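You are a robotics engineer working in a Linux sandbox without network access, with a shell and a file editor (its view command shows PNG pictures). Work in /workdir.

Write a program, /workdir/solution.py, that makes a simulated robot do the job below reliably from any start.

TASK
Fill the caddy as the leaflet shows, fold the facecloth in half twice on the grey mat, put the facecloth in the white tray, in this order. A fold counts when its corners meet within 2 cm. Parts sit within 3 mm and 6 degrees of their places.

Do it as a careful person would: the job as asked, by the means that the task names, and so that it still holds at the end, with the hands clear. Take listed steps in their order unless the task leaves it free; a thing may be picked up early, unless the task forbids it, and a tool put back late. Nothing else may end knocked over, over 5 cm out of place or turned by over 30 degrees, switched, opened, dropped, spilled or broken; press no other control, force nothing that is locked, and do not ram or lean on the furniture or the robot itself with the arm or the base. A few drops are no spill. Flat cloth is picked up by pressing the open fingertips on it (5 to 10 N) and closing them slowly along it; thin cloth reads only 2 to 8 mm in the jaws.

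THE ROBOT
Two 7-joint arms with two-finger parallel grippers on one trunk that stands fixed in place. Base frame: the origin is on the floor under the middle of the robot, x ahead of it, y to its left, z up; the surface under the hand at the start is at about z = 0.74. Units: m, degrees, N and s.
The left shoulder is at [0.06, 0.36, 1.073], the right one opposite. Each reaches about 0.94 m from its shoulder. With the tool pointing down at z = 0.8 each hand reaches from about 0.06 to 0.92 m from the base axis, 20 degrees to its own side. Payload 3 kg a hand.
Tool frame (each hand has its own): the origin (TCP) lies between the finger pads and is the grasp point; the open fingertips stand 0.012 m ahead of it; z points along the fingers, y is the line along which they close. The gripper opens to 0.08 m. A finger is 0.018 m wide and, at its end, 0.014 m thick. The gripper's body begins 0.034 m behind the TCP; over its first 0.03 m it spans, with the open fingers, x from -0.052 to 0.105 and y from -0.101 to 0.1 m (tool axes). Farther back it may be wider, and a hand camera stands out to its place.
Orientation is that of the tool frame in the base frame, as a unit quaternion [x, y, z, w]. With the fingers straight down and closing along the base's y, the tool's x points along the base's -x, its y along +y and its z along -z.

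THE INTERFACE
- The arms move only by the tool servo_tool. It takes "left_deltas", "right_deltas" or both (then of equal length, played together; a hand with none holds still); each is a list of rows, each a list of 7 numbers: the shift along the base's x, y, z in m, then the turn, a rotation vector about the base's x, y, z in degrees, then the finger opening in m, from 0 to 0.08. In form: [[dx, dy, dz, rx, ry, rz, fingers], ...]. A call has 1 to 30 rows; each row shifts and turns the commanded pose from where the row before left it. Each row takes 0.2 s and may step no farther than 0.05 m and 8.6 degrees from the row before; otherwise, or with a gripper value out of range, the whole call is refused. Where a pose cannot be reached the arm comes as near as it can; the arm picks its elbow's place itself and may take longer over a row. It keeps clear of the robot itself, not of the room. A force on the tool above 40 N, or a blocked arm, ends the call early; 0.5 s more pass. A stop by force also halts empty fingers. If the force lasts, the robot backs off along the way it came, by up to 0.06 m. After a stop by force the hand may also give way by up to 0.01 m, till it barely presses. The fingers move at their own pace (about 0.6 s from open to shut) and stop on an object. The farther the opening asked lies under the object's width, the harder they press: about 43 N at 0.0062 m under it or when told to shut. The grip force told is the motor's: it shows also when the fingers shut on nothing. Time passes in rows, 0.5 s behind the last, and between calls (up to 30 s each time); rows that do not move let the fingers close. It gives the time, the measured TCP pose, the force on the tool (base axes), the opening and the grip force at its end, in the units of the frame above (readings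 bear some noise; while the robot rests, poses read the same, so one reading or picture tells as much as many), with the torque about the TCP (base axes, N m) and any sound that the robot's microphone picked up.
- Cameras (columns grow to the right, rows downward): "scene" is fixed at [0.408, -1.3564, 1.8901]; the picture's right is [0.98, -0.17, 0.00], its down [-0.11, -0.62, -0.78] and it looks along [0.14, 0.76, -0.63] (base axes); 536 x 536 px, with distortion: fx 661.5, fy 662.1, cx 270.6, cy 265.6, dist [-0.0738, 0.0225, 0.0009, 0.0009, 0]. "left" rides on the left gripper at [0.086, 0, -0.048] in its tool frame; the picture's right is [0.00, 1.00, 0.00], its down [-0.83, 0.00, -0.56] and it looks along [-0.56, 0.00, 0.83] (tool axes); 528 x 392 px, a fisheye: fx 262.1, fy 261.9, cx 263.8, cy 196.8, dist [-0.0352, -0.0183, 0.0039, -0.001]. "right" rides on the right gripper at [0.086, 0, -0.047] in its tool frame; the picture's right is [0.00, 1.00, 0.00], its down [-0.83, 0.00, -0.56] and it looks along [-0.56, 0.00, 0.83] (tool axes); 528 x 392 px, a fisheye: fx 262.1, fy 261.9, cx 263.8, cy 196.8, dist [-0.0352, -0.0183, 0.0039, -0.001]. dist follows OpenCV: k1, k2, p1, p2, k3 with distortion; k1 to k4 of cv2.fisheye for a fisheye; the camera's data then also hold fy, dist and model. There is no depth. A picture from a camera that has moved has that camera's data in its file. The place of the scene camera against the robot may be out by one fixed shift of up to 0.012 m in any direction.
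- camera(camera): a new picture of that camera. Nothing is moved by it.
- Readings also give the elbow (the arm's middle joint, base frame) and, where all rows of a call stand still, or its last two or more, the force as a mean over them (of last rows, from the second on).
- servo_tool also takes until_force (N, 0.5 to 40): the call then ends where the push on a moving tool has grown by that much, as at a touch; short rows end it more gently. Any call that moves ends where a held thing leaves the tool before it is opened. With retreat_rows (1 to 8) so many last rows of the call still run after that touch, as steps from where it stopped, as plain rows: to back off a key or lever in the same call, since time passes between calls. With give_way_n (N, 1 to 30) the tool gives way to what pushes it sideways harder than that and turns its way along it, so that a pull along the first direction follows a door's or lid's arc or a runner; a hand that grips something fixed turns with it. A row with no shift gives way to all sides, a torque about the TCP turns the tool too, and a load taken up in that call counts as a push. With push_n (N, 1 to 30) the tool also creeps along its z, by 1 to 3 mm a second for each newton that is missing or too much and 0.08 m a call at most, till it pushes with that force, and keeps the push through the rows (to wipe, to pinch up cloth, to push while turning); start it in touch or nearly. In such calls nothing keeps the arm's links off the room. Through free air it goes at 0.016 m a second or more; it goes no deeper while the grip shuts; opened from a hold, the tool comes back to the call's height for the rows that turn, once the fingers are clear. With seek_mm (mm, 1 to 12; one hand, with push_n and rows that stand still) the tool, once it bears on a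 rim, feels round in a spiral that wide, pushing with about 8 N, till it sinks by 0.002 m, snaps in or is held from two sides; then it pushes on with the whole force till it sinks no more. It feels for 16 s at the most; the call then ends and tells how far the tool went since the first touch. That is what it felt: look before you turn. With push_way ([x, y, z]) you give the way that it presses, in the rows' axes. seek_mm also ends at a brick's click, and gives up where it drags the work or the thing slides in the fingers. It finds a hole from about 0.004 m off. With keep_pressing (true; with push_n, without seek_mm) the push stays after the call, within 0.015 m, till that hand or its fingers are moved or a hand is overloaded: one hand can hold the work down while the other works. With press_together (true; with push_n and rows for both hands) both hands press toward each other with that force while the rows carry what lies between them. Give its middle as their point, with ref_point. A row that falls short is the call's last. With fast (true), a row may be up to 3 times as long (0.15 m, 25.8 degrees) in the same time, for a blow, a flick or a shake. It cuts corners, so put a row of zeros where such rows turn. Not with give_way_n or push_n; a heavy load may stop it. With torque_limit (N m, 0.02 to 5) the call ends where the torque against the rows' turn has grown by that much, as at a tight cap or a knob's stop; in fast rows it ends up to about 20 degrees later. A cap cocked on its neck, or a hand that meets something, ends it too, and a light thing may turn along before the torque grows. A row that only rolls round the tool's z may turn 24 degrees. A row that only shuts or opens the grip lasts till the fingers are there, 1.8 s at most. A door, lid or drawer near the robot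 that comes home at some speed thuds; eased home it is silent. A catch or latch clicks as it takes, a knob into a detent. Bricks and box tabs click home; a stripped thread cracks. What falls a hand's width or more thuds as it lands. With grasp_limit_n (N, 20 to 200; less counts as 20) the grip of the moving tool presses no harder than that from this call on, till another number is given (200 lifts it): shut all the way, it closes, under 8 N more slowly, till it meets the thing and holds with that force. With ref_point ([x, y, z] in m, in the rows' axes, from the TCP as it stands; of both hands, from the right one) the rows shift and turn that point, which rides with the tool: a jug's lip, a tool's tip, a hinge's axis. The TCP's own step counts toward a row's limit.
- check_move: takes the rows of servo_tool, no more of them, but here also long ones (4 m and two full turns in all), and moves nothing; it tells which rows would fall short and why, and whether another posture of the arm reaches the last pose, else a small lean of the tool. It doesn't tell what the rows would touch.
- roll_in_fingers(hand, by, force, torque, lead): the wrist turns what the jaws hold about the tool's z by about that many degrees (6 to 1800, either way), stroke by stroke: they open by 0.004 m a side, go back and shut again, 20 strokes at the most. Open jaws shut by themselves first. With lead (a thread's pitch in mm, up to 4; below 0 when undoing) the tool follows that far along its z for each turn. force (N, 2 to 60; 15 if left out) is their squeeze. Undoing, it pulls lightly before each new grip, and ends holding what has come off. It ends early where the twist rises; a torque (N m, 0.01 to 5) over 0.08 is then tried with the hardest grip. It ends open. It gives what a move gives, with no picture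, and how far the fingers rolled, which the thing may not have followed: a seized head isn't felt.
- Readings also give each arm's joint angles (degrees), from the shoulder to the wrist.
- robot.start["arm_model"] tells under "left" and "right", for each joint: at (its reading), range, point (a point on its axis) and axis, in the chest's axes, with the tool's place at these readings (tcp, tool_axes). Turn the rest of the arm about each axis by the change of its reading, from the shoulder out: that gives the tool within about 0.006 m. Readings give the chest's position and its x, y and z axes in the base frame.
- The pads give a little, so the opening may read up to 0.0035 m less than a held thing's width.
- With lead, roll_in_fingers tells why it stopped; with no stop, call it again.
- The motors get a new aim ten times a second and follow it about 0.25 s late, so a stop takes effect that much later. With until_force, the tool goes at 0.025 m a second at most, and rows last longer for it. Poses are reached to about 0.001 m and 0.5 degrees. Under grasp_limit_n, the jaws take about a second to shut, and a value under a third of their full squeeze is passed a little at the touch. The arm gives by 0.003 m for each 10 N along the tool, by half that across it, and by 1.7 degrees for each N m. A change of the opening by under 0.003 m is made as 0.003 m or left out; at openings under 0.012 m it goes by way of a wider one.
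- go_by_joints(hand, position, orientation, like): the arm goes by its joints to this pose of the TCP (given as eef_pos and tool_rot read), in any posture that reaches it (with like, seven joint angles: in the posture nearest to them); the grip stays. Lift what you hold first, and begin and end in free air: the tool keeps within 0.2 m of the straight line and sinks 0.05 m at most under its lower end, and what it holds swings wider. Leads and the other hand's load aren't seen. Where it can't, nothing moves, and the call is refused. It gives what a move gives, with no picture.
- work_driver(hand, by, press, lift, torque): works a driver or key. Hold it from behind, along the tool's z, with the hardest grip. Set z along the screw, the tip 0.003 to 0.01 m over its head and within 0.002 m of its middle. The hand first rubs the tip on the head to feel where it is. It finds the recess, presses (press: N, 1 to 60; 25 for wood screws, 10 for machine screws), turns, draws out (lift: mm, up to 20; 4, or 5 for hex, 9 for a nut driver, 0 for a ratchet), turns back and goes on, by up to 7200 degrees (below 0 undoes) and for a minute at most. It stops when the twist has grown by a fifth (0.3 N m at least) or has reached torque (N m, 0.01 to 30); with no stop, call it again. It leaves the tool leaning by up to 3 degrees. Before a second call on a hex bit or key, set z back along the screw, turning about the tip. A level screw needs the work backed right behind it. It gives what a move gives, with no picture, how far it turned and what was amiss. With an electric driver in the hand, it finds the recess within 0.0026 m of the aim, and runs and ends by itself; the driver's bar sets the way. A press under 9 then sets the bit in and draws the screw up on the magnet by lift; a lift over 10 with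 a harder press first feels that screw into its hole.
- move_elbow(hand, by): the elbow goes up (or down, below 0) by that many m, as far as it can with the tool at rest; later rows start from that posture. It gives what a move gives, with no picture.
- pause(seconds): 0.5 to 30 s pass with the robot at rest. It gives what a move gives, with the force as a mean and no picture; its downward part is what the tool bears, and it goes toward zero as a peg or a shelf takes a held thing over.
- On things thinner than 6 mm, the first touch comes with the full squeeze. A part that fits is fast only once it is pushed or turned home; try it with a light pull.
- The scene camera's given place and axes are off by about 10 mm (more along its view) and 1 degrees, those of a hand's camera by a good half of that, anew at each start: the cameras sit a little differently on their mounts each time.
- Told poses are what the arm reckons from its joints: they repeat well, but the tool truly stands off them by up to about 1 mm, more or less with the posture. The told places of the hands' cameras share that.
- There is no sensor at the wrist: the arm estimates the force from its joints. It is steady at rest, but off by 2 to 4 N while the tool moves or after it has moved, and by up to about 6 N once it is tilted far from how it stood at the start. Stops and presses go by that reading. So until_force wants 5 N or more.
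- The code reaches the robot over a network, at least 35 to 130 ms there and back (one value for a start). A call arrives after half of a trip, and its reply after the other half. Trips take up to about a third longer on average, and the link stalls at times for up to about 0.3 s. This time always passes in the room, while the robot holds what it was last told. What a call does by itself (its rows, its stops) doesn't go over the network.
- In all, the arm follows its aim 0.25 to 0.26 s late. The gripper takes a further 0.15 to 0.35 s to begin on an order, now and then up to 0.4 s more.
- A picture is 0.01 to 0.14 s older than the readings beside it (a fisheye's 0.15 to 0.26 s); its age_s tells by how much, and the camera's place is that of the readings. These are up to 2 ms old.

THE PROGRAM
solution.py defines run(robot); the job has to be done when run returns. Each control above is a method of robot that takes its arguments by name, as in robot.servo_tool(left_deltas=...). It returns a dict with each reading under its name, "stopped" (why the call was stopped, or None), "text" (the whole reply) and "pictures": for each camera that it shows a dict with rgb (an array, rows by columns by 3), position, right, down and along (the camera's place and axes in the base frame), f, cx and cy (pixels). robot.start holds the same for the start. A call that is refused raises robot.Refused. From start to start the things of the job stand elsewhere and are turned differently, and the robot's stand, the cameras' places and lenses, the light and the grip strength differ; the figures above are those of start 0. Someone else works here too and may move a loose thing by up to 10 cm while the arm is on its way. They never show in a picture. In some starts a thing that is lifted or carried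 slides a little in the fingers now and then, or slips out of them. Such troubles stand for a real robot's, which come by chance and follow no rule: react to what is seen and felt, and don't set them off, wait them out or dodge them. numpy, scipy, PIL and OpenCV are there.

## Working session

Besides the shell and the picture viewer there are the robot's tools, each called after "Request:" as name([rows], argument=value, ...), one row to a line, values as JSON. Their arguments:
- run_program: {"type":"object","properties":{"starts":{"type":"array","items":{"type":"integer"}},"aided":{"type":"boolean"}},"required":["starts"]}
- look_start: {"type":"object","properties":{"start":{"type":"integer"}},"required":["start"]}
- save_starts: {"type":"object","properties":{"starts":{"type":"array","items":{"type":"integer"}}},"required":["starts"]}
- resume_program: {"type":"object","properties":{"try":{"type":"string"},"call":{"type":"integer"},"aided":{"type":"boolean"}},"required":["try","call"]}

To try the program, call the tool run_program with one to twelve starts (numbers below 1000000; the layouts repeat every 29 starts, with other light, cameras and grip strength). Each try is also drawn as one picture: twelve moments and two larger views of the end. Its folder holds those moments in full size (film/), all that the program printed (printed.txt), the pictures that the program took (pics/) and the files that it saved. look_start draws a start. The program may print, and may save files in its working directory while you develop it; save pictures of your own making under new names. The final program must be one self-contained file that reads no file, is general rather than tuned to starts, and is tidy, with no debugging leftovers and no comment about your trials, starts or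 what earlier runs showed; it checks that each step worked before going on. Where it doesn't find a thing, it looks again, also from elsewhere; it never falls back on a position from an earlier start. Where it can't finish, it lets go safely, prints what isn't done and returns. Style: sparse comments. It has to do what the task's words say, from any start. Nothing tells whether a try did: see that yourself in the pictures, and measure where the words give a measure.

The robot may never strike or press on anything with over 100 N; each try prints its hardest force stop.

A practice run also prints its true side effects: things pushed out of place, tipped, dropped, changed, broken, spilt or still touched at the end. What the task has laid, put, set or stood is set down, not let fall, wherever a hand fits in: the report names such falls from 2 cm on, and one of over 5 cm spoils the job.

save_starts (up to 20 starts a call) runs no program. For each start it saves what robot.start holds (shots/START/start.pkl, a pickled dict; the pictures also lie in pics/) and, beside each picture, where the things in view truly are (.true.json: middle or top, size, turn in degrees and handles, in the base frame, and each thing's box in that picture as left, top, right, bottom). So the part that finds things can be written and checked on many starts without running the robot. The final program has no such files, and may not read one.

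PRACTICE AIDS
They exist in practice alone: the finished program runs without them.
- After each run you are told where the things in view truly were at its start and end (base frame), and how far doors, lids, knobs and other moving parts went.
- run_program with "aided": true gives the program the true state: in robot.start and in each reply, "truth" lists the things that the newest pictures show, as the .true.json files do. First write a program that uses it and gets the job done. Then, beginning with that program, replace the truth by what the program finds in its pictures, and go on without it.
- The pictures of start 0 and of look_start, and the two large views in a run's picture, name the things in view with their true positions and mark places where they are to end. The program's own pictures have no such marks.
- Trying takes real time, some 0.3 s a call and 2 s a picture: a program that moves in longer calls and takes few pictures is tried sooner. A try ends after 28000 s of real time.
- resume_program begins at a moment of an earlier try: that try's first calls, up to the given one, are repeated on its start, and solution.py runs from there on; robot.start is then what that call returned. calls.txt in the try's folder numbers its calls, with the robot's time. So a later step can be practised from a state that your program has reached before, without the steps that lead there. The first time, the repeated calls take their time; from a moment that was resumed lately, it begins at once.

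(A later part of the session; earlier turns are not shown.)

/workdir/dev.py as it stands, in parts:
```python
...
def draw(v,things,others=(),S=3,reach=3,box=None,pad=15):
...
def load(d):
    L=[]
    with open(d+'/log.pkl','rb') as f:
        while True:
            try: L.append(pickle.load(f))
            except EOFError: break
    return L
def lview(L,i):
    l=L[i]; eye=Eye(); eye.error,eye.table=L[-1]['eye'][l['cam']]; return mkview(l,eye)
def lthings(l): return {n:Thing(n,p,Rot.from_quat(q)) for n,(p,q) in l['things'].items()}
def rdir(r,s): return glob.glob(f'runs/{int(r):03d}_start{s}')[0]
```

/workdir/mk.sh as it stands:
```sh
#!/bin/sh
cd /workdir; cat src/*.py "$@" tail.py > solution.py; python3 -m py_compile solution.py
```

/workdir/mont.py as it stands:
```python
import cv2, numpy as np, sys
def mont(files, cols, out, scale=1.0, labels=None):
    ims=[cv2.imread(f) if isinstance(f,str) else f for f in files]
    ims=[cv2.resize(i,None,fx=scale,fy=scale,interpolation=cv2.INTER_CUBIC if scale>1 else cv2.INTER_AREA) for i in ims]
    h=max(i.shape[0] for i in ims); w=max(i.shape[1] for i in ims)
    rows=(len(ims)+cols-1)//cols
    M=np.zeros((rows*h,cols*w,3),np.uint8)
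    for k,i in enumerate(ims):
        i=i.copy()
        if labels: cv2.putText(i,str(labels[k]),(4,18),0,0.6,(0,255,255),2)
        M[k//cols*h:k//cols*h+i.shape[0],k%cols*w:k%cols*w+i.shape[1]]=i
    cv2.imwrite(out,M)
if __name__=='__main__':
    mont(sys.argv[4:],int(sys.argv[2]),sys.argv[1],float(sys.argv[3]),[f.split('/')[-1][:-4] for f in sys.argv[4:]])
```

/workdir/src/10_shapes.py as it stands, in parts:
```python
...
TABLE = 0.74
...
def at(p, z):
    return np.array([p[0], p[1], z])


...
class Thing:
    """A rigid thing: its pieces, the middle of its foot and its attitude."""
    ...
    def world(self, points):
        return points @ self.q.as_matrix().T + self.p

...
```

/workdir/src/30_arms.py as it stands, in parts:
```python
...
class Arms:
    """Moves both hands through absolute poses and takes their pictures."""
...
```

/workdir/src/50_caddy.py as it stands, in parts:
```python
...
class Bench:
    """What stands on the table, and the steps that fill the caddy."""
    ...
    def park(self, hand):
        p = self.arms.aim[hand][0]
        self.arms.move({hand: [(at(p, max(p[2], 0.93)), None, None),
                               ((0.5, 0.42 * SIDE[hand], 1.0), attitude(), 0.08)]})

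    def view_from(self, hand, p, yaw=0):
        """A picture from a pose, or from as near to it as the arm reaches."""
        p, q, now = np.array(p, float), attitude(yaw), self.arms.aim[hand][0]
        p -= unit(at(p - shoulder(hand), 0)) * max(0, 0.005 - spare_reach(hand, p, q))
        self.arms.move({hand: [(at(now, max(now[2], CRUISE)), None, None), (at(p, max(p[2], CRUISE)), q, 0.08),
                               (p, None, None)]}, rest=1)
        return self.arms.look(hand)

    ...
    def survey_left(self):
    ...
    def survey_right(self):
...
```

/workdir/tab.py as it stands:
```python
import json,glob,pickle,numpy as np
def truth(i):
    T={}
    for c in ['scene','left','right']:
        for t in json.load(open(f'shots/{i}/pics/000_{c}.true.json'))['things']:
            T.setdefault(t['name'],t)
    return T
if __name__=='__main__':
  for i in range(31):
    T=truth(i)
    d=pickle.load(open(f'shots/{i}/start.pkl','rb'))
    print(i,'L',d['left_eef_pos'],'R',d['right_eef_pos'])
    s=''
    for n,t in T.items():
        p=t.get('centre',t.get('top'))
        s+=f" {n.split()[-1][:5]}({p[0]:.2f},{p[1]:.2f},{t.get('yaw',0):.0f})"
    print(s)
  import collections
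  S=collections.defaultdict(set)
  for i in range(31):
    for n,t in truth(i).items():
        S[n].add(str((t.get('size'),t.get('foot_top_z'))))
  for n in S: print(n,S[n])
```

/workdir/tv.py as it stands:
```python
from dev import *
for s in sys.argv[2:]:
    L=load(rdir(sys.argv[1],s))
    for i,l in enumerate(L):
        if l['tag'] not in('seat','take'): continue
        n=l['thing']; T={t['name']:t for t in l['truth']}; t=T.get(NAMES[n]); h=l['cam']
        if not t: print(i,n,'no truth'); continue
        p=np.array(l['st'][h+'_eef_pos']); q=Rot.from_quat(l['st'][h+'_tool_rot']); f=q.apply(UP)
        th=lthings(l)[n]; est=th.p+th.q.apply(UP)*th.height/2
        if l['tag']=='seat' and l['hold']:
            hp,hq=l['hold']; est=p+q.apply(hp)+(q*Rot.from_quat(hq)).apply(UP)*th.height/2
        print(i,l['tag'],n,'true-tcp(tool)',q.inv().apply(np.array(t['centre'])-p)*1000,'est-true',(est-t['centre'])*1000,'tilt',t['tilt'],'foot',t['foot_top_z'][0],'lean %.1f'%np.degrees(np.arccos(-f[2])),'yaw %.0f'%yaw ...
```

Request:
run_program(starts=[1,2,3,8,10,11], aided=true)

```text
start 1: the program ran to its end; ended at 93 s after 58 calls; force stops 0; side effects: none; picture: runs/042_start1/film.png
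truly, at the start (base frame, m): manicure caddy middle [0.786, 0.289, 0.752], turned -92.0 degrees; hand mist bottle middle [0.78, 0.509, 0.783], turned 40.0 degrees; cotton pad jar middle [0.666, 0.262, 0.765], turned -81.0 degrees; buffer block middle [0.603, 0.486, 0.782], turned 55.0 degrees; hand balm tub middle [0.664, 0.162, 0.766], turned -11.0 degrees; finger bowl middle [0.611, 0.36, 0.757], turned -122.0 degrees; cuticle oil dropper middle [0.556, 0.249, 0.775], turned -162.0 degrees; scrubbing brush middle [0.592, 0.165, 0.752], turned 128.0 degrees; wooden jar lid middle [0.55, -0.371, 0.753], turned 26.0 degrees; facecloth middle [0.721, -0.085, 0.743], its own corners [[0.601, 0.093, 0.743], [0.553, -0.205, 0.743], [0.832, -0.256, 0.743], [0.88, 0.041, 0.744]], 100% lying open; grey mat top [0.695, -0.06, 0.74], turned -90.0 degrees; tray top [0.704, -0.372, 0.744], turned -90.0 degrees; white tray middle [0.704, -0.372, 0.755], turned -90.0 degrees
truly, at the end (base frame, m): manicure caddy middle [0.786, 0.289, 0.752], turned -92.0 degrees; hand mist bottle middle [0.821, 0.373, 0.794], turned 26.0 degrees; cotton pad jar middle [0.817, 0.315, 0.783], turned -97.0 degrees; buffer block middle [0.603, 0.486, 0.782], turned 55.0 degrees; hand balm tub middle [0.664, 0.162, 0.766], turned -11.0 degrees; finger bowl middle [0.611, 0.36, 0.757], turned -122.0 degrees; cuticle oil dropper middle [0.556, 0.249, 0.775], turned -162.0 degrees; scrubbing brush middle [0.592, 0.165, 0.752], turned 128.0 degrees; wooden jar lid middle [0.55, -0.371, 0.753], turned 26.0 degrees; facecloth middle [0.721, -0.085, 0.743], its own corners [[0.601, 0.093, 0.743], [0.553, -0.205, 0.743], [0.832, -0.256, 0.743], [0.88, 0.041, 0.744]], 100% lying open; grey mat top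 [0.695, -0.06, 0.74], turned -90.0 degrees; tray top [0.704, -0.372, 0.744], turned -90.0 degrees; manicure leaflet middle [1.003, 0.054, 0.873], turned -84.0 degrees; white tray middle [0.704, -0.372, 0.755], turned -90.0 degrees
e, None)]}, step=0.02, rest=2)
    ~~~~~~~~~~~^^^^^^^^^^^^^^^^^^^^^^^^^^^^^^^^^^^^^^^^^^^^^^^^^^^^^^^^^^^^^^^^^
  File "solution.py", line 532, in travel
    raise Trouble(why)
<run_path>.Trouble: stopped in row 2 (left hand): the held thing left the tool; the commanded pose is now the measured one

start 2: the program ran to its end; ended at 344 s after 226 calls; force stops 0; side effects: none; picture: runs/042_start2/film.png
truly, at the start (base frame, m): manicure caddy middle [0.775, 0.412, 0.752], turned 62.0 degrees; hand mist bottle middle [0.627, 0.426, 0.783], turned 10.0 degrees; cotton pad jar middle [0.586, 0.359, 0.765], turned -5.0 degrees; buffer block middle [0.601, 0.509, 0.782], turned 55.0 degrees; hand balm tub middle [0.724, 0.191, 0.766], turned -52.0 degrees; finger bowl middle [0.562, 0.438, 0.757], turned -94.0 degrees; cuticle oil dropper middle [0.627, 0.201, 0.775], turned 122.0 degrees; scrubbing brush middle [0.555, 0.226, 0.752], turned -67.0 degrees; wooden jar lid middle [0.563, -0.333, 0.753], turned -173.0 degrees; facecloth middle [0.698, -0.026, 0.743], its own corners [[0.56, 0.138, 0.743], [0.544, -0.163, 0.743], [0.827, -0.184, 0.743], [0.843, 0.117, 0.744]], 100% lying open; grey mat top [0.695, -0.01, 0.74], turned -90.0 degrees; tray top [0.72, -0.344, 0.744], turned -88.0 degrees; white tray middle [0.72, -0.344, 0.755], turned -88.0 degrees
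truly, at the end (base frame, m): manicure caddy middle [0.775, 0.412, 0.752], turned 62.0 degrees; hand mist bottle middle [0.706, 0.352, 0.794], turned 10.0 degrees; cotton pad jar middle [0.738, 0.407, 0.777], turned 55.0 degrees; buffer block middle [0.766, 0.462, 0.79], turned 62.0 degrees; hand balm tub middle [0.788, 0.505, 0.778], turned -7.0 degrees; finger bowl middle [0.769, 0.33, 0.772], turned -169.0 degrees; cuticle oil dropper middle [0.802, 0.387, 0.787], turned 107.0 degrees; scrubbing brush middle [0.834, 0.451, 0.77], turned -117.0 degrees; wooden jar lid middle [0.739, 0.407, 0.808], turned -84.0 degrees; facecloth middle [0.698, -0.026, 0.743], its own corners [[0.56, 0.138, 0.743], [0.544, -0.163, 0.743], [0.827, -0.184, 0.743], [0.843, 0.117, 0.744]], 100% lying open; grey mat top [0.695, -0.01, 0.74], turned -90.0 degrees; tray top [0.72, -0.344, 0.744], turned -88.0 degrees; white tray middle [0.72, -0.344, 0.755], turned -88.0 degrees

start 3: the program ran to its end; ended at 140 s after 84 calls; force stops 0; side effects: none; picture: runs/042_start3/film.png
truly, at the start (base frame, m): manicure caddy middle [0.776, 0.211, 0.752], turned -96.0 degrees; hand mist bottle middle [0.568, 0.383, 0.783], turned 156.0 degrees; cotton pad jar middle [0.571, 0.227, 0.765], turned 38.0 degrees; buffer block middle [0.747, 0.382, 0.782], turned 96.0 degrees; hand balm tub middle [0.645, 0.261, 0.766], turned 168.0 degrees; finger bowl middle [0.561, 0.314, 0.757], turned -100.0 degrees; cuticle oil dropper middle [0.657, 0.135, 0.775], turned 173.0 degrees; scrubbing brush middle [0.562, 0.109, 0.752], turned -53.0 degrees; wooden jar lid middle [0.581, -0.396, 0.753], turned -5.0 degrees; facecloth middle [0.739, -0.105, 0.743], its own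 corners [[0.591, 0.05, 0.743], [0.594, -0.252, 0.743], [0.878, -0.254, 0.743], [0.874, 0.047, 0.744]], 100% lying open; grey mat top [0.695, -0.11, 0.74], turned -90.0 degrees; tray top [0.822, -0.437, 0.744], turned -79.0 degrees
truly, at the end (base frame, m): manicure caddy middle [0.776, 0.211, 0.752], turned -96.0 degrees; hand mist bottle middle [0.816, 0.292, 0.794], turned 149.0 degrees; cotton pad jar middle [0.571, 0.227, 0.765], turned 38.0 degrees; buffer block middle [0.747, 0.382, 0.782], turned 96.0 degrees; hand balm tub middle [0.645, 0.261, 0.766], turned 168.0 degrees; finger bowl middle [0.561, 0.314, 0.757], turned -100.0 degrees; cuticle oil dropper middle [0.657, 0.135, 0.775], turned 173.0 degrees; scrubbing brush middle [0.562, 0.109, 0.752], turned -53.0 degrees; wooden jar lid middle [0.581, -0.396, 0.753], turned -5.0 degrees; facecloth middle [0.739, -0.105, 0.743], its own corners [[0.591, 0.05, 0.743], [0.594, -0.252, 0.743], [0.878, -0.254, 0.743], [0.874, 0.047, 0.744]], 100% lying open; grey mat top [0.695, -0.11, 0.74], turned -90.0 degrees; tray top [0.822, -0.437, 0.744], turned -79.0 degrees; white tray middle [0.822, -0.437, 0.755], turned -79.0 degrees
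 in run
    try: _run(_Spy(robot))
         ~~~~^^^^^^^^^^^^^
  File "solution.py", line 857, in run
    bench.fill_caddy()
    ~~~~~~~~~~~~~~~~^^
  File "solution.py", line 849, in fill_caddy
    raise Trouble(f'the {name} could not be picked up')
<run_path>.Trouble: the jar could not be picked up

start 8: the program ran to its end; ended at 137 s after 84 calls; force stops 0; side effects: none; picture: runs/042_start8/film.png
truly, at the start (base frame, m): manicure caddy middle [0.851, 0.355, 0.752], turned -78.0 degrees; hand mist bottle middle [0.731, 0.537, 0.783], turned -128.0 degrees; cotton pad jar middle [0.716, 0.238, 0.765], turned -171.0 degrees; buffer block middle [0.628, 0.626, 0.782], turned -117.0 degrees; hand balm tub middle [0.609, 0.256, 0.766], turned 68.0 degrees; finger bowl middle [0.656, 0.474, 0.757], turned 172.0 degrees; cuticle oil dropper middle [0.727, 0.598, 0.775], turned -133.0 degrees; scrubbing brush middle [0.678, 0.39, 0.752], turned -16.0 degrees; wooden jar lid middle [0.637, -0.191, 0.753], turned -89.0 degrees; facecloth middle [0.721, 0.045, 0.743], its own corners [[0.565, 0.192, 0.743], [0.584, -0.108, 0.743], [0.867, -0.097, 0.743], [0.849, 0.203, 0.744]], 100% lying open; grey mat top [0.745, 0.04, 0.74], turned -90.0 degrees; tray top [0.823, -0.294, 0.744], turned -107.0 degrees; white tray middle [0.823, -0.294, 0.755], turned -107.0 degrees
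truly, at the end (base frame, m): manicure caddy middle [0.851, 0.355, 0.752], turned -78.0 degrees; hand mist bottle middle [0.865, 0.444, 0.794], turned -136.0 degrees; cotton pad jar middle [0.716, 0.238, 0.765], turned -171.0 degrees; buffer block middle [0.628, 0.626, 0.782], turned -117.0 degrees; hand balm tub middle [0.609, 0.256, 0.766], turned 68.0 degrees; finger bowl middle [0.656, 0.474, 0.757], turned 172.0 degrees; cuticle oil dropper middle [0.727, 0.598, 0.775], turned -133.0 degrees; scrubbing brush middle [0.678, 0.39, 0.752], turned -16.0 degrees; wooden jar lid middle [0.637, -0.191, 0.753], turned -89.0 degrees; facecloth middle [0.721, 0.045, 0.743], its own corners [[0.565, 0.192, 0.743], [0.584, -0.108, 0.743], [0.867, -0.097, 0.743], [0.849, 0.203, 0.744]], 100% lying open; grey mat top [0.745, 0.04, 0.74], turned -90.0 degrees; tray top [0.823, -0.294, 0.744], turned -107.0 degrees; manicure leaflet middle [1.083, 0.219, 0.873], turned -83.0 degrees; white tray middle [0.823, -0.294, 0.755], turned -107.0 degrees
 in run
    try: _run(_Spy(robot))
         ~~~~^^^^^^^^^^^^^
  File "solution.py", line 857, in run
    bench.fill_caddy()
    ~~~~~~~~~~~~~~~~^^
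  File "solution.py", line 849, in fill_caddy
    raise Trouble(f'the {name} could not be picked up')
<run_path>.Trouble: the jar could not be picked up

start 10: the program ran to its end; ended at 63 s after 34 calls; force stops 0; side effects: none; picture: runs/042_start10/film.png
truly, at the start (base frame, m): manicure caddy middle [0.785, 0.229, 0.752], turned -85.0 degrees; hand mist bottle middle [0.606, 0.334, 0.783], turned -144.0 degrees; cotton pad jar middle [0.549, 0.266, 0.765], turned -80.0 degrees; buffer block middle [0.609, 0.227, 0.782], turned -88.0 degrees; hand balm tub middle [0.667, 0.142, 0.766], turned 80.0 degrees; finger bowl middle [0.759, 0.414, 0.757], turned 171.0 degrees; cuticle oil dropper middle [0.65, 0.46, 0.775], turned 39.0 degrees; scrubbing brush middle [0.563, 0.15, 0.752], turned 119.0 degrees; wooden jar lid middle [0.576, -0.303, 0.753], turned 110.0 degrees; facecloth middle [0.73, -0.087, 0.743], its own corners [[0.598, 0.082, 0.743], [0.571, -0.218, 0.743], [0.852, -0.25, 0.743], [0.88, 0.05, 0.744]], 100% lying open; grey mat top [0.695, -0.06, 0.74], turned -90.0 degrees; tray top [0.761, -0.406, 0.744], turned -97.0 degrees
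truly, at the end (base frame, m): manicure caddy middle [0.785, 0.229, 0.752], turned -85.0 degrees; hand mist bottle middle [0.607, 0.329, 0.784], turned -145.0 degrees; cotton pad jar middle [0.549, 0.266, 0.765], turned -80.0 degrees; buffer block middle [0.609, 0.227, 0.782], turned -88.0 degrees; hand balm tub middle [0.667, 0.142, 0.766], turned 80.0 degrees; finger bowl middle [0.759, 0.414, 0.757], turned 171.0 degrees; cuticle oil dropper middle [0.65, 0.46, 0.775], turned 39.0 degrees; scrubbing brush middle [0.563, 0.15, 0.752], turned 119.0 degrees; wooden jar lid middle [0.576, -0.303, 0.753], turned 110.0 degrees; facecloth middle [0.73, -0.087, 0.743], its own corners [[0.598, 0.082, 0.743], [0.571, -0.218, 0.743], [0.852, -0.25, 0.743], [0.88, 0.05, 0.744]], 100% lying open; grey mat top [0.695, -0.06, 0.74], turned -90.0 degrees; tray top [0.761, -0.406, 0.744], turned -97.0 degrees; white tray middle [0.761, -0.406, 0.755], turned -97.0 degrees
03)
    ~~~~~~~~~~~^^^^^^^^^^^^^^^^^^^^^^^^^^^^^^^^^^^^^^^^^^^^^^^^^^^^^^^^^^^^^^^^^^^^^^^^^^^^^^^^^^^^^^^^^^^^
  File "solution.py", line 532, in travel
    raise Trouble(why)
<run_path>.Trouble: stopped in row 4 (left hand): the held thing left the tool; the commanded pose is now the measured one

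start 11: the program ran to its end; ended at 399 s after 295 calls; force stops 0; side effects: none; picture: runs/042_start11/film.png
truly, at the start (base frame, m): manicure caddy middle [0.785, 0.373, 0.752], turned -84.0 degrees; hand mist bottle middle [0.664, 0.511, 0.783], turned -67.0 degrees; cotton pad jar middle [0.522, 0.44, 0.765], turned -28.0 degrees; buffer block middle [0.609, 0.369, 0.782], turned -84.0 degrees; hand balm tub middle [0.644, 0.27, 0.766], turned 167.0 degrees; finger bowl middle [0.614, 0.595, 0.757], turned -14.0 degrees; cuticle oil dropper middle [0.668, 0.364, 0.775], turned 124.0 degrees; scrubbing brush middle [0.57, 0.289, 0.752], turned -123.0 degrees; wooden jar lid middle [0.558, -0.184, 0.753], turned 165.0 degrees; facecloth middle [0.722, 0.044, 0.743], its own corners [[0.586, 0.21, 0.743], [0.566, -0.091, 0.743], [0.848, -0.116, 0.743], [0.869, 0.185, 0.744]], 100% lying open; grey mat top [0.695, 0.04, 0.74], turned -90.0 degrees; tray top [0.811, -0.295, 0.744], turned -124.0 degrees; white tray middle [0.811, -0.295, 0.755], turned -124.0 degrees
truly, at the end (base frame, m): manicure caddy middle [0.785, 0.373, 0.752], turned -84.0 degrees; hand mist bottle middle [0.807, 0.461, 0.794], turned -75.0 degrees; cotton pad jar middle [0.813, 0.398, 0.777], turned -80.0 degrees; buffer block middle [0.822, 0.337, 0.79], turned -174.0 degrees; hand balm tub middle [0.827, 0.289, 0.778], turned 62.0 degrees; finger bowl middle [0.743, 0.443, 0.772], turned -68.0 degrees; cuticle oil dropper middle [0.748, 0.379, 0.787], turned 131.0 degrees; scrubbing brush middle [0.758, 0.308, 0.77], turned -83.0 degrees; wooden jar lid middle [0.812, 0.398, 0.808], turned 156.0 degrees; facecloth middle [0.722, 0.044, 0.743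], its own corners [[0.586, 0.21, 0.743], [0.566, -0.091, 0.743], [0.848, -0.116, 0.743], [0.869, 0.185, 0.744]], 100% lying open; grey mat top [0.695, 0.04, 0.74], turned -90.0 degrees; tray top [0.811, -0.295, 0.744], turned -124.0 degrees; white tray middle [0.811, -0.295, 0.755], turned -124.0 degrees
```

```bash
cd /workdir && for s in 1 2 3 8 10 11; do echo == $s; grep -v '  pic\|^  File\|^    \|before' runs/042_start$s/out.txt | cut -c1-130 | sed 's/  */ /g' | head -60; done; python3 tv.py 42 1 10 | cut -c1-120
```

```text
== 1
60.4 held bottle [-0.2 0.7 76.4] 0.612
64.8 over bottle [ 0.2 -0.7 28.4] 0.998 [0.4 0.2 0. ]
71.5 down bottle 0 [-0.7 -0.2 14. ] [ 0.1 0.2 -0.8] [-1.1, 0.1, 2.7] [0.0, 0.11, 0.09]
75.0 again jar False
89.9 held jar [-2.9 -0.6 41. ] 0.299
93.5 call 58 carry l [0.8174, 0.3098, 0.8716] F[-1.7, -0.9, -0.6] op0.0095 g0.1 stopped in row 2 (left hand): the held thing lef
93.5 Traceback (most recent call last):
<run_path>.Trouble: stopped in row 2 (left hand): the held thing left the tool; the commanded pose is now the measured one

== 2
62.1 held bottle [-0.3 0.4 75.5] 0.573
66.3 over bottle [ 0.8 0.5 28.1] 0.974 [-1.1 -0.3 0. ]
71.2 down bottle 0 [ 0. 0.1 15. ] [ 0.5 0.3 -1.2] [-0.6, 1.3, 1.5] [-0.06, -0.28, 0.32]
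74.6 again jar False
84.7 again jar False
95.9 again jar False
112.0 held jar [-5.4 -0.8 41.2] 0.222
117.1 over jar [ 0.3 -0.1 28.4] 0.885 [0.6 0.6 0. ]
124.1 down jar 0 [ 0.3 0.4 14.1] [ 0.4 0.1 -0.2] [-1.1, 0.5, 1.3] [-0.13, -0.22, 0.12]
140.9 held tub [ 0.1 0.3 43.4] 0.955
146.7 over tub [-0.9 -1.3 28.3] 1.0 [0.8 0.3 0. ]
151.6 down tub 0 [-0. -0. 14.4] [ 0.5 -0. 0.2] [-0.9, -0.3, 5.0] [-0.04, 0.08, 0.06]
168.9 held block [ 0.4 0. 72.1] 0.286
175.1 over block [ 0.1 0.3 31.3] 0.992 [-0.4 -0.1 0. ]
182.6 down block 0 [ 0.7 -0.7 18.8] [ 0.9 -0.5 -0.1] [-1.0, 0.7, 2.6] [-0.09, 0.0, 0.13]
202.0 held lid [-0. -0.6 29.4] 0.629
209.9 lid at [0.6 0. 0.7]
230.9 held lid [ 0.2 0.3 29.7] 0.609
236.8 over lid [-0.7 1. 24. ] 0.91 [-0. -0.2 0. ]
241.1 down lid 0 [-0.1 0.1 8.9] [ 0.1 0.2 -0.3] [-2.1, 0.4, 4.5] [-0.09, 0.13, 0.13]
258.6 held brush [-23. 0.1 24.2] 0.627
264.9 over brush [-0.5 1.3 21.9] 0.809 [ 0.7 -1.1 0. ]
271.0 down brush 0 [-0.5 -0.2 8.2] [-0.2 0.2 -0.4] [0.0, 2.3, 2.1] [-0.34, 0.09, 0.18]
289.4 held dropper [ 0.1 0.3 55. ] 0.479
294.7 over dropper [-0. -1.2 27.7] 0.986 [-0.2 0.9 0. ]
300.6 down dropper 0 [ 0.4 0.6 14.3] [ 1.1 0.4 10.9] [-0.1, 0.4, -1.0] [-0.07, 0.01, -0.12]
307.4 down dropper 1 [ 0.7 0.1 14.5] [ 0.6 0.2 -0.4] [-1.4, 0.0, 4.0] [0.03, -0.14, 0.26]
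325.0 held bowl [-3.5 0.6 36.3] 0.415
330.6 over bowl [ 0.7 1.3 23.8] 0.98 [-0.5 -0.9 0. ]
336.9 down bowl 0 [-0.9 0.7 10. ] [-0.4 0.1 -1.4] [-0.4, 1.5, -0.2] [-0.09, -0.01, 0.2]
== 3
63.7 held bottle [-0.4 -0.2 76.5] 0.597
69.1 over bottle [-0.1 -0.8 27.4] 0.998 [0.4 0.7 0. ]
76.3 down bottle 0 [-0.4 -0.5 14.1] [ 0.1 -0.3 -1. ] [-0.4, -0.1, 0.6] [-0.04, -0.08, 0.2]
88.6 again jar False
100.5 again jar False
112.7 again jar False
124.7 again jar False
136.6 again jar False
140.0 Traceback (most recent call last):
<run_path>.Trouble: the jar could not be picked up

== 8
63.7 held bottle [12.8 0. 75.4] 0.625
68.7 over bottle [-1.1 -1. 27.2] 0.972 [1.4 0.8 0. ]
75.8 down bottle 0 [-0.3 -0.1 14.3] [ 0.2 0.3 -1. ] [2.2, 1.5, 1.3] [0.09, 0.31, 0.14]
87.9 again jar False
99.1 again jar False
111.8 again jar False
123.0 again jar False
134.2 again jar False
137.1 Traceback (most recent call last):
<run_path>.Trouble: the jar could not be picked up

== 10
61.5 held bottle [-0.1 0.4 75.7] 0.579
63.3 call 34 carry l [0.6069, 0.3345, 0.9138] F[0.3, 0.6, -0.5] op0.0 g34.4 stopped in row 4 (left hand): the held thing left th
63.3 Traceback (most recent call last):
<run_path>.Trouble: stopped in row 4 (left hand): the held thing left the tool; the commanded pose is now the measured one

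== 11
61.0 held bottle [ 0. -0.1 75.2] 0.566
65.5 over bottle [ 0.5 0. 27.9] 0.993 [0.5 1. 0. ]
72.1 down bottle 0 [-0.1 0.5 14.7] [ 0.1 0.6 -1. ] [0.1, -0.4, 0.4] [0.03, 0.07, 0.13]
88.3 held jar [-4.2 0.4 42.4] 0.315
93.7 over jar [ 0.1 0.7 27.9] 0.984 [ 0. -0.6 0. ]
100.3 down jar 0 [-0.2 -0.2 15.3] [-0. -0.4 -1.1] [-0.6, -1.8, 2.3] [0.12, -0.07, 0.21]
119.0 held tub [ 0.5 0.5 43. ] 0.758
125.3 over tub [ 0.1 0.5 27.5] 0.996 [-0.2 -0.5 0. ]
131.9 down tub 0 [ 0.3 -0. 14.7] [ 0.3 -0.1 0.1] [-2.3, -0.4, 3.9] [-0.01, -0.07, 0.05]
149.5 held block [ 0.2 -0.5 72. ] 0.355
155.3 over block [ 0.6 0.9 31.4] 0.94 [ 0.4 -0.4 0. ]
162.5 down block 0 [ 0.1 -0.3 18.4] [-0.1 -0. -0.4] [0.4, -1.2, 2.3] [0.08, 0.14, 0.13]
181.8 held lid [-0.4 0. 28.8] 0.548
188.6 lid at [ 0.6 -0. 0.7]
209.1 held lid [ 0.3 0. 28.6] 0.627
215.0 over lid [ 0.5 -0.1 22.8] 1.0 [0.1 0.9 0. ]
221.0 down lid 0 [-0. 0.2 9.6] [-0.1 -0.3 -0.1] [-0.1, -2.2, 3.6] [0.29, 0.17, 0.17]
238.1 held brush [-1.5 -1.6 26.2] 0.522
243.0 over brush [ 1.5 1.9 22.3] 0.611 [-1.5 -1.1 0. ]
248.3 down brush 0 [ 0.5 -0.5 8.5] [ 0.4 -0.3 6.1] [0.1, -0.8, 1.9] [-0.07, 0.08, 0.25]
253.6 down brush 1 [ 0.6 -0.3 8.9] [ 0.5 -0.1 6.1] [-1.1, -2.2, 3.0] [0.16, 0.1, 0.2]
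258.9 down brush 2 [ 0. -1.1 8.8] [-0.3 -1. 5.7] [-0.5, -0.8, 1.4] [-0.02, 0.22, 0.09]
264.2 down brush 3 [-0.1 -0.1 8.3] [-0.5 0.1 5.5] [-1.0, -1.4, 0.7] [0.17, -0.05, 0.01]
269.6 down brush 4 [-1.2 0.7 8.2] [-0.7 0. 5.4] [-0.8, -1.1, -0.2] [0.01, -0.04, 0.12]
274.9 down brush 5 [-0.9 1.1 8.1] [-0.8 1.1 5.7] [-0.7, 0.2, -0.9] [0.01, 0.15, 0.03]
280.4 down brush 6 [0.4 0.7 8.3] [0.7 0.9 6. ] [-2.0, -2.7, 1.5] [0.21, -0.25, 0.19]
281.1 over brush [0.2 1. 8. ] 0.606 [-0.1 0.4 0. ]
285.0 down brush 7 [1.6 0. 8.5] [ 1.6 -0.2 6.2] [-1.8, -1.8, 0.8] [0.06, -0.17, 0.33]
290.3 down brush 8 [-2.2 0.9 8.6] [-2. 0.3 6. ] [-0.2, -3.1, 1.1] [0.32, 0.21, 0.07]
294.7 down brush 9 [ 0.9 -1.3 8.4] [ 1.3 -1.4 6. ] [0.3, -0.9, 1.7] [-0.22, 0.4, -0.01]
298.1 down brush 10 [-0.1 1.6 8. ] [-0.2 1.5 6.2] [0.6, -1.9, 0.9] [-0.03, 0.07, 0.04]
303.5 down brush 11 [-0. -1.2 8.5] [ 0.2 -1.2 6.1] [-0.6, -0.6, 0.1] [0.22, 0.36, -0.02]
306.9 down brush 12 [1.6 0.9 9. ] [1.3 0.6 6.1] [0.0, 0.5, -1.8] [0.09, 0.02, 0.04]
312.3 down brush 13 [-2. 0.2 8.5] [-1.5 -0.4 4.9] [0.3, -0.7, -0.3] [0.0, 0.18, 0.19]
313.0 over brush [-2. -1. 8.7] 0.71 [0.6 0.3 0. ]
317.7 down brush 14 [ 1.3 -1. 8.3] [ 1.5 -0.9 6.1] [-1.1, -1.2, 1.0] [0.25, -0.1, 0.18]
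323.0 down brush 15 [-0.4 1.3 8.8] [-0.6 1.4 6. ] [-2.9, -1.5, 2.4] [0.26, -0.27, 0.14]
328.2 down brush 16 [ 0.1 -2.3 8.1] [-0.2 -2.1 6.1] [-1.7, -1.5, 1.6] [0.26, -0.04, 0.07]
333.0 down brush 17 [0.3 1.5 7.8] [0.2 1.6 6.1] [-1.9, -1.3, 0.5] [0.18, 0.06, 0.16]
338.8 down brush 18 [-1.9 -1.4 8.8] [-2. -1.2 0.1] [-0.5, -0.8, 2.8] [0.08, -0.09, 0.2]
354.3 held dropper [-0.2 -0.2 55. ] 0.378
358.3 over dropper [ 0. -0.2 28.3] 0.887 [0.2 0.7 0. ]
365.0 down dropper 0 [ 0.3 0.4 14.7] [ 0.5 0.3 -0. ] [-3.0, -0.7, 4.1] [0.27, -0.27, 0.26]
381.1 held bowl [ 1.1 2. 37. ] 0.235
386.0 over bowl [-0.8 -0.7 24.3] 0.814 [0.3 0.6 0. ]
392.1 down bowl 0 [ 0.5 0.2 11.5] [-0.1 0.9 1.1] [-1.2, 3.9, 2.5] [0.05, 0.13, 0.04]
11 take bottle true-tcp(tool) [ 0.14 -0.44 70.5 ] est-true [-0.22  0.37  0.  ] tilt 0 foot 0.74 lean 0.1 yaw 15 spare 0.
12 take bottle true-tcp(tool) [ 0.98 -0.92 32.1 ] est-true [0.02 0.45 0.  ] tilt 0 foot 0.74 lean 0.1 yaw 15 spare 0.058
13 take bottle true-tcp(tool) [ 0.04 -0.13 33.4 ] est-true [0.05 0.58 0.  ] tilt 0 foot 0.74 lean 0.1 yaw 15 spare 0.059
14 seat bottle true-tcp(tool) [ 0.67  0.2  32.8 ] est-true [ 0.82  0.44 -0.6 ] tilt 0 foot 0.78 lean 0.1 yaw -0 spare 0.
15 seat bottle true-tcp(tool) [-0.1 -0.3 33.4] est-true [0.05 0.94 0.  ] tilt 0 foot 0.766 lean 0.0 yaw -0 spare 0.036
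16 seat bottle true-tcp(tool) [-0.9  1.1 87.5] est-true [-0.75 -0.46 54.1 ] tilt 0 foot 0.751 lean 0.0 yaw -0 spare 0.03
18 take jar true-tcp(tool) [-6.27  1.3  52.55] est-true [-1.42  0.25  0.  ] tilt 0 foot 0.74 lean 5.0 yaw -23 spare 0.16
19 take jar true-tcp(tool) [-2.89  1.36 17.01] est-true [-1.71  0.09  0.  ] tilt 0 foot 0.74 lean 5.0 yaw -23 spare 0.16
20 take jar true-tcp(tool) [-3.36 -0.78 15.87] est-true [-1.14  0.99  0.  ] tilt 0 foot 0.74 lean 5.0 yaw -23 spare 0.16
11 take bottle true-tcp(tool) [ 0.44 -0.6  71.1 ] est-true [0.16 0.25 0.  ] tilt 0 foot 0.74 lean 0.1 yaw -0 spare 0.249
12 take bottle true-tcp(tool) [ 0.43 -0.5  32.9 ] est-true [0.43 0.27 0.  ] tilt 0 foot 0.74 lean 0.2 yaw -0 spare 0.247
13 take bottle true-tcp(tool) [ 0.36 -0.6  32.7 ] est-true [0.3  0.29 0.  ] tilt 1 foot 0.74 lean 0.1 yaw -0 spare 0.247
```

```bash
cd /workdir && cat > sv2.py <<'EOF'
from dev import *
L=load(rdir(sys.argv[1],sys.argv[2])); ims=[]; seen={}
for i,l in enumerate(L):
    if l['tag']=='take' and l['cam']=='left': seen.setdefault(l['thing'],[]).append(i)
for n in sys.argv[3:]:
    i=seen[n][-2]; v=lview(L,i); T=lthings(L[i+1]); 
    ims.append(draw(v,[T[n]],[t for k,t in T.items() if k not in(n,'mat')],S=3,pad=8))
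mont(ims,3,'v/a.png')
EOF
python3 sv2.py 42 11 bottle jar tub dropper bowl brush
```

```text
(no output)
```

View /workdir/v/a.png

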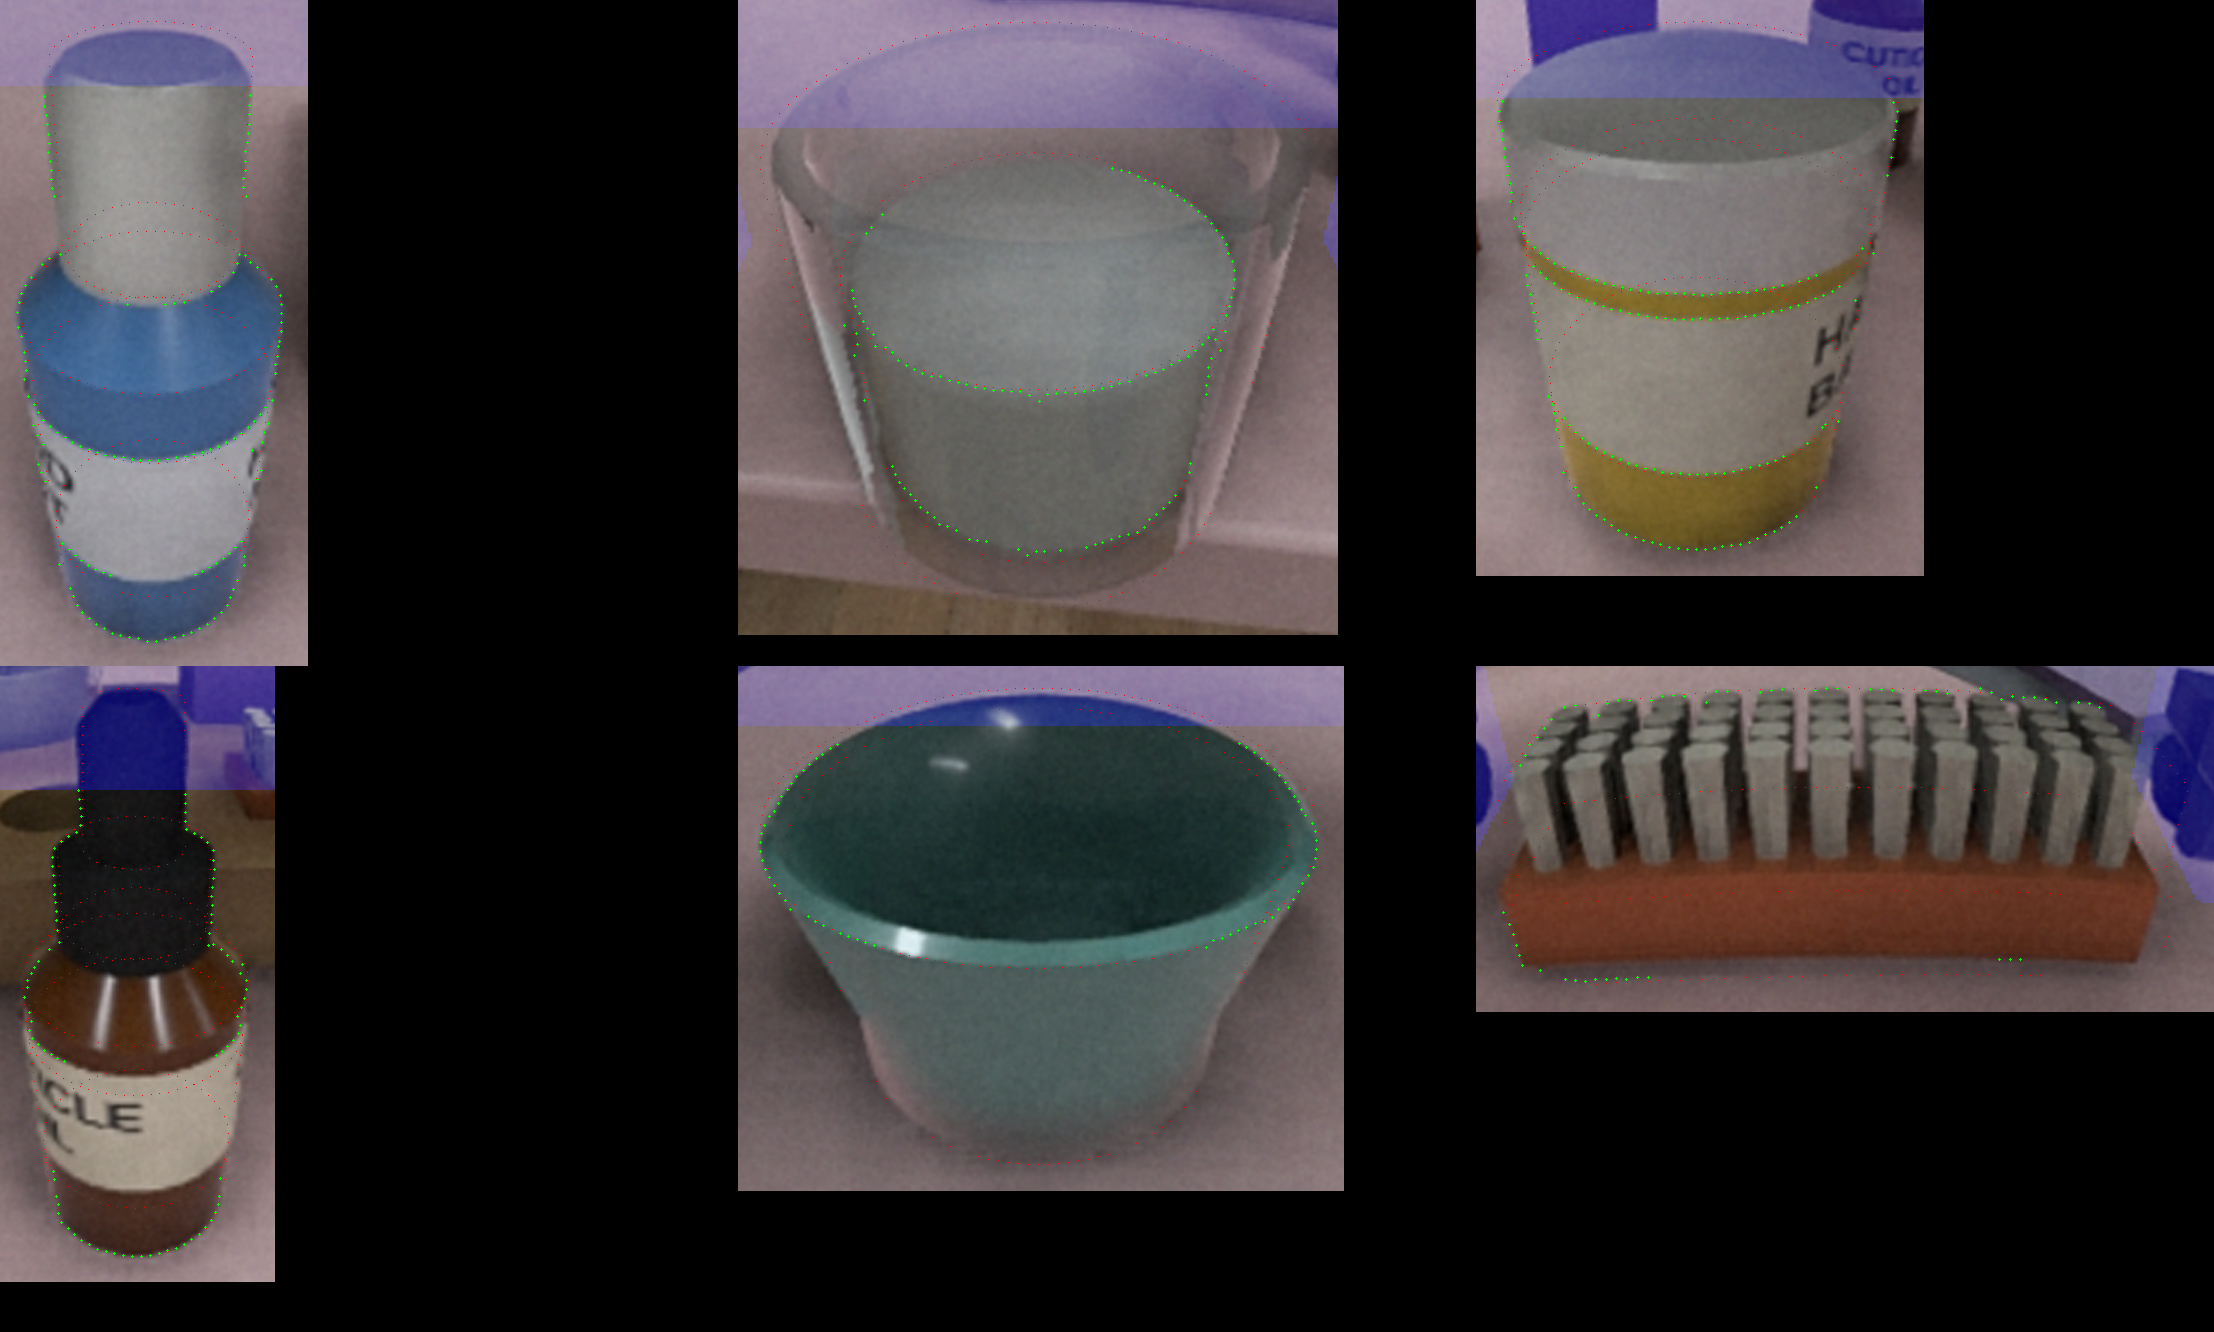

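```bash
cd /workdir && cat > xo.py <<'EOF'


def run(robot):
    b = Bench(Arms(robot))
    b.survey_right()
    T = {t['name']: t for t in robot.camera(camera='scene')['truth']} if 0 else {}
    def orbit(hand, thing, z, yaws):
        for yaw in yaws:
            b.view_from(hand, at(thing.p, z), yaw)
    orbit('right', b.things['lid'], 0.81, (-90, 0, 90, 170))
    for d in ((-0.05, 0), (-0.05, 0.08), (-0.05, -0.08)):
        thing = b.tray
        b.view_from('right', at(b.tray.p[:2] + d, 0.9), -d[1] * 800)
    b.park('right')
    try: b.survey_left()
    except Trouble: pass
    names = dict(bottle='hand mist bottle', jar='cotton pad jar', block='buffer block', tub='hand balm tub', bowl='finger bowl', dropper='cuticle oil dropper', brush='scrubbing brush')
    T = {t['name']: t for l in _LOG for t in l['truth']}
    for n, full in names.items():
        thing = b.things[n]
        thing.p = at(T[full]['centre'], TABLE)
        orbit('left', thing, 0.845, (-170, -80, 10, 100) if len(n) % 2 else (100, 10, -80, -170))
    for u in (-0.07, 0, 0.07):
        thing = Thing('caddy', b.caddy.world(np.array([u, 0, 0])))
        orbit('left', thing, 0.845, (-90, 0, 90))
EOF
./mk.sh xo.py
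```

```text
(no output)
```

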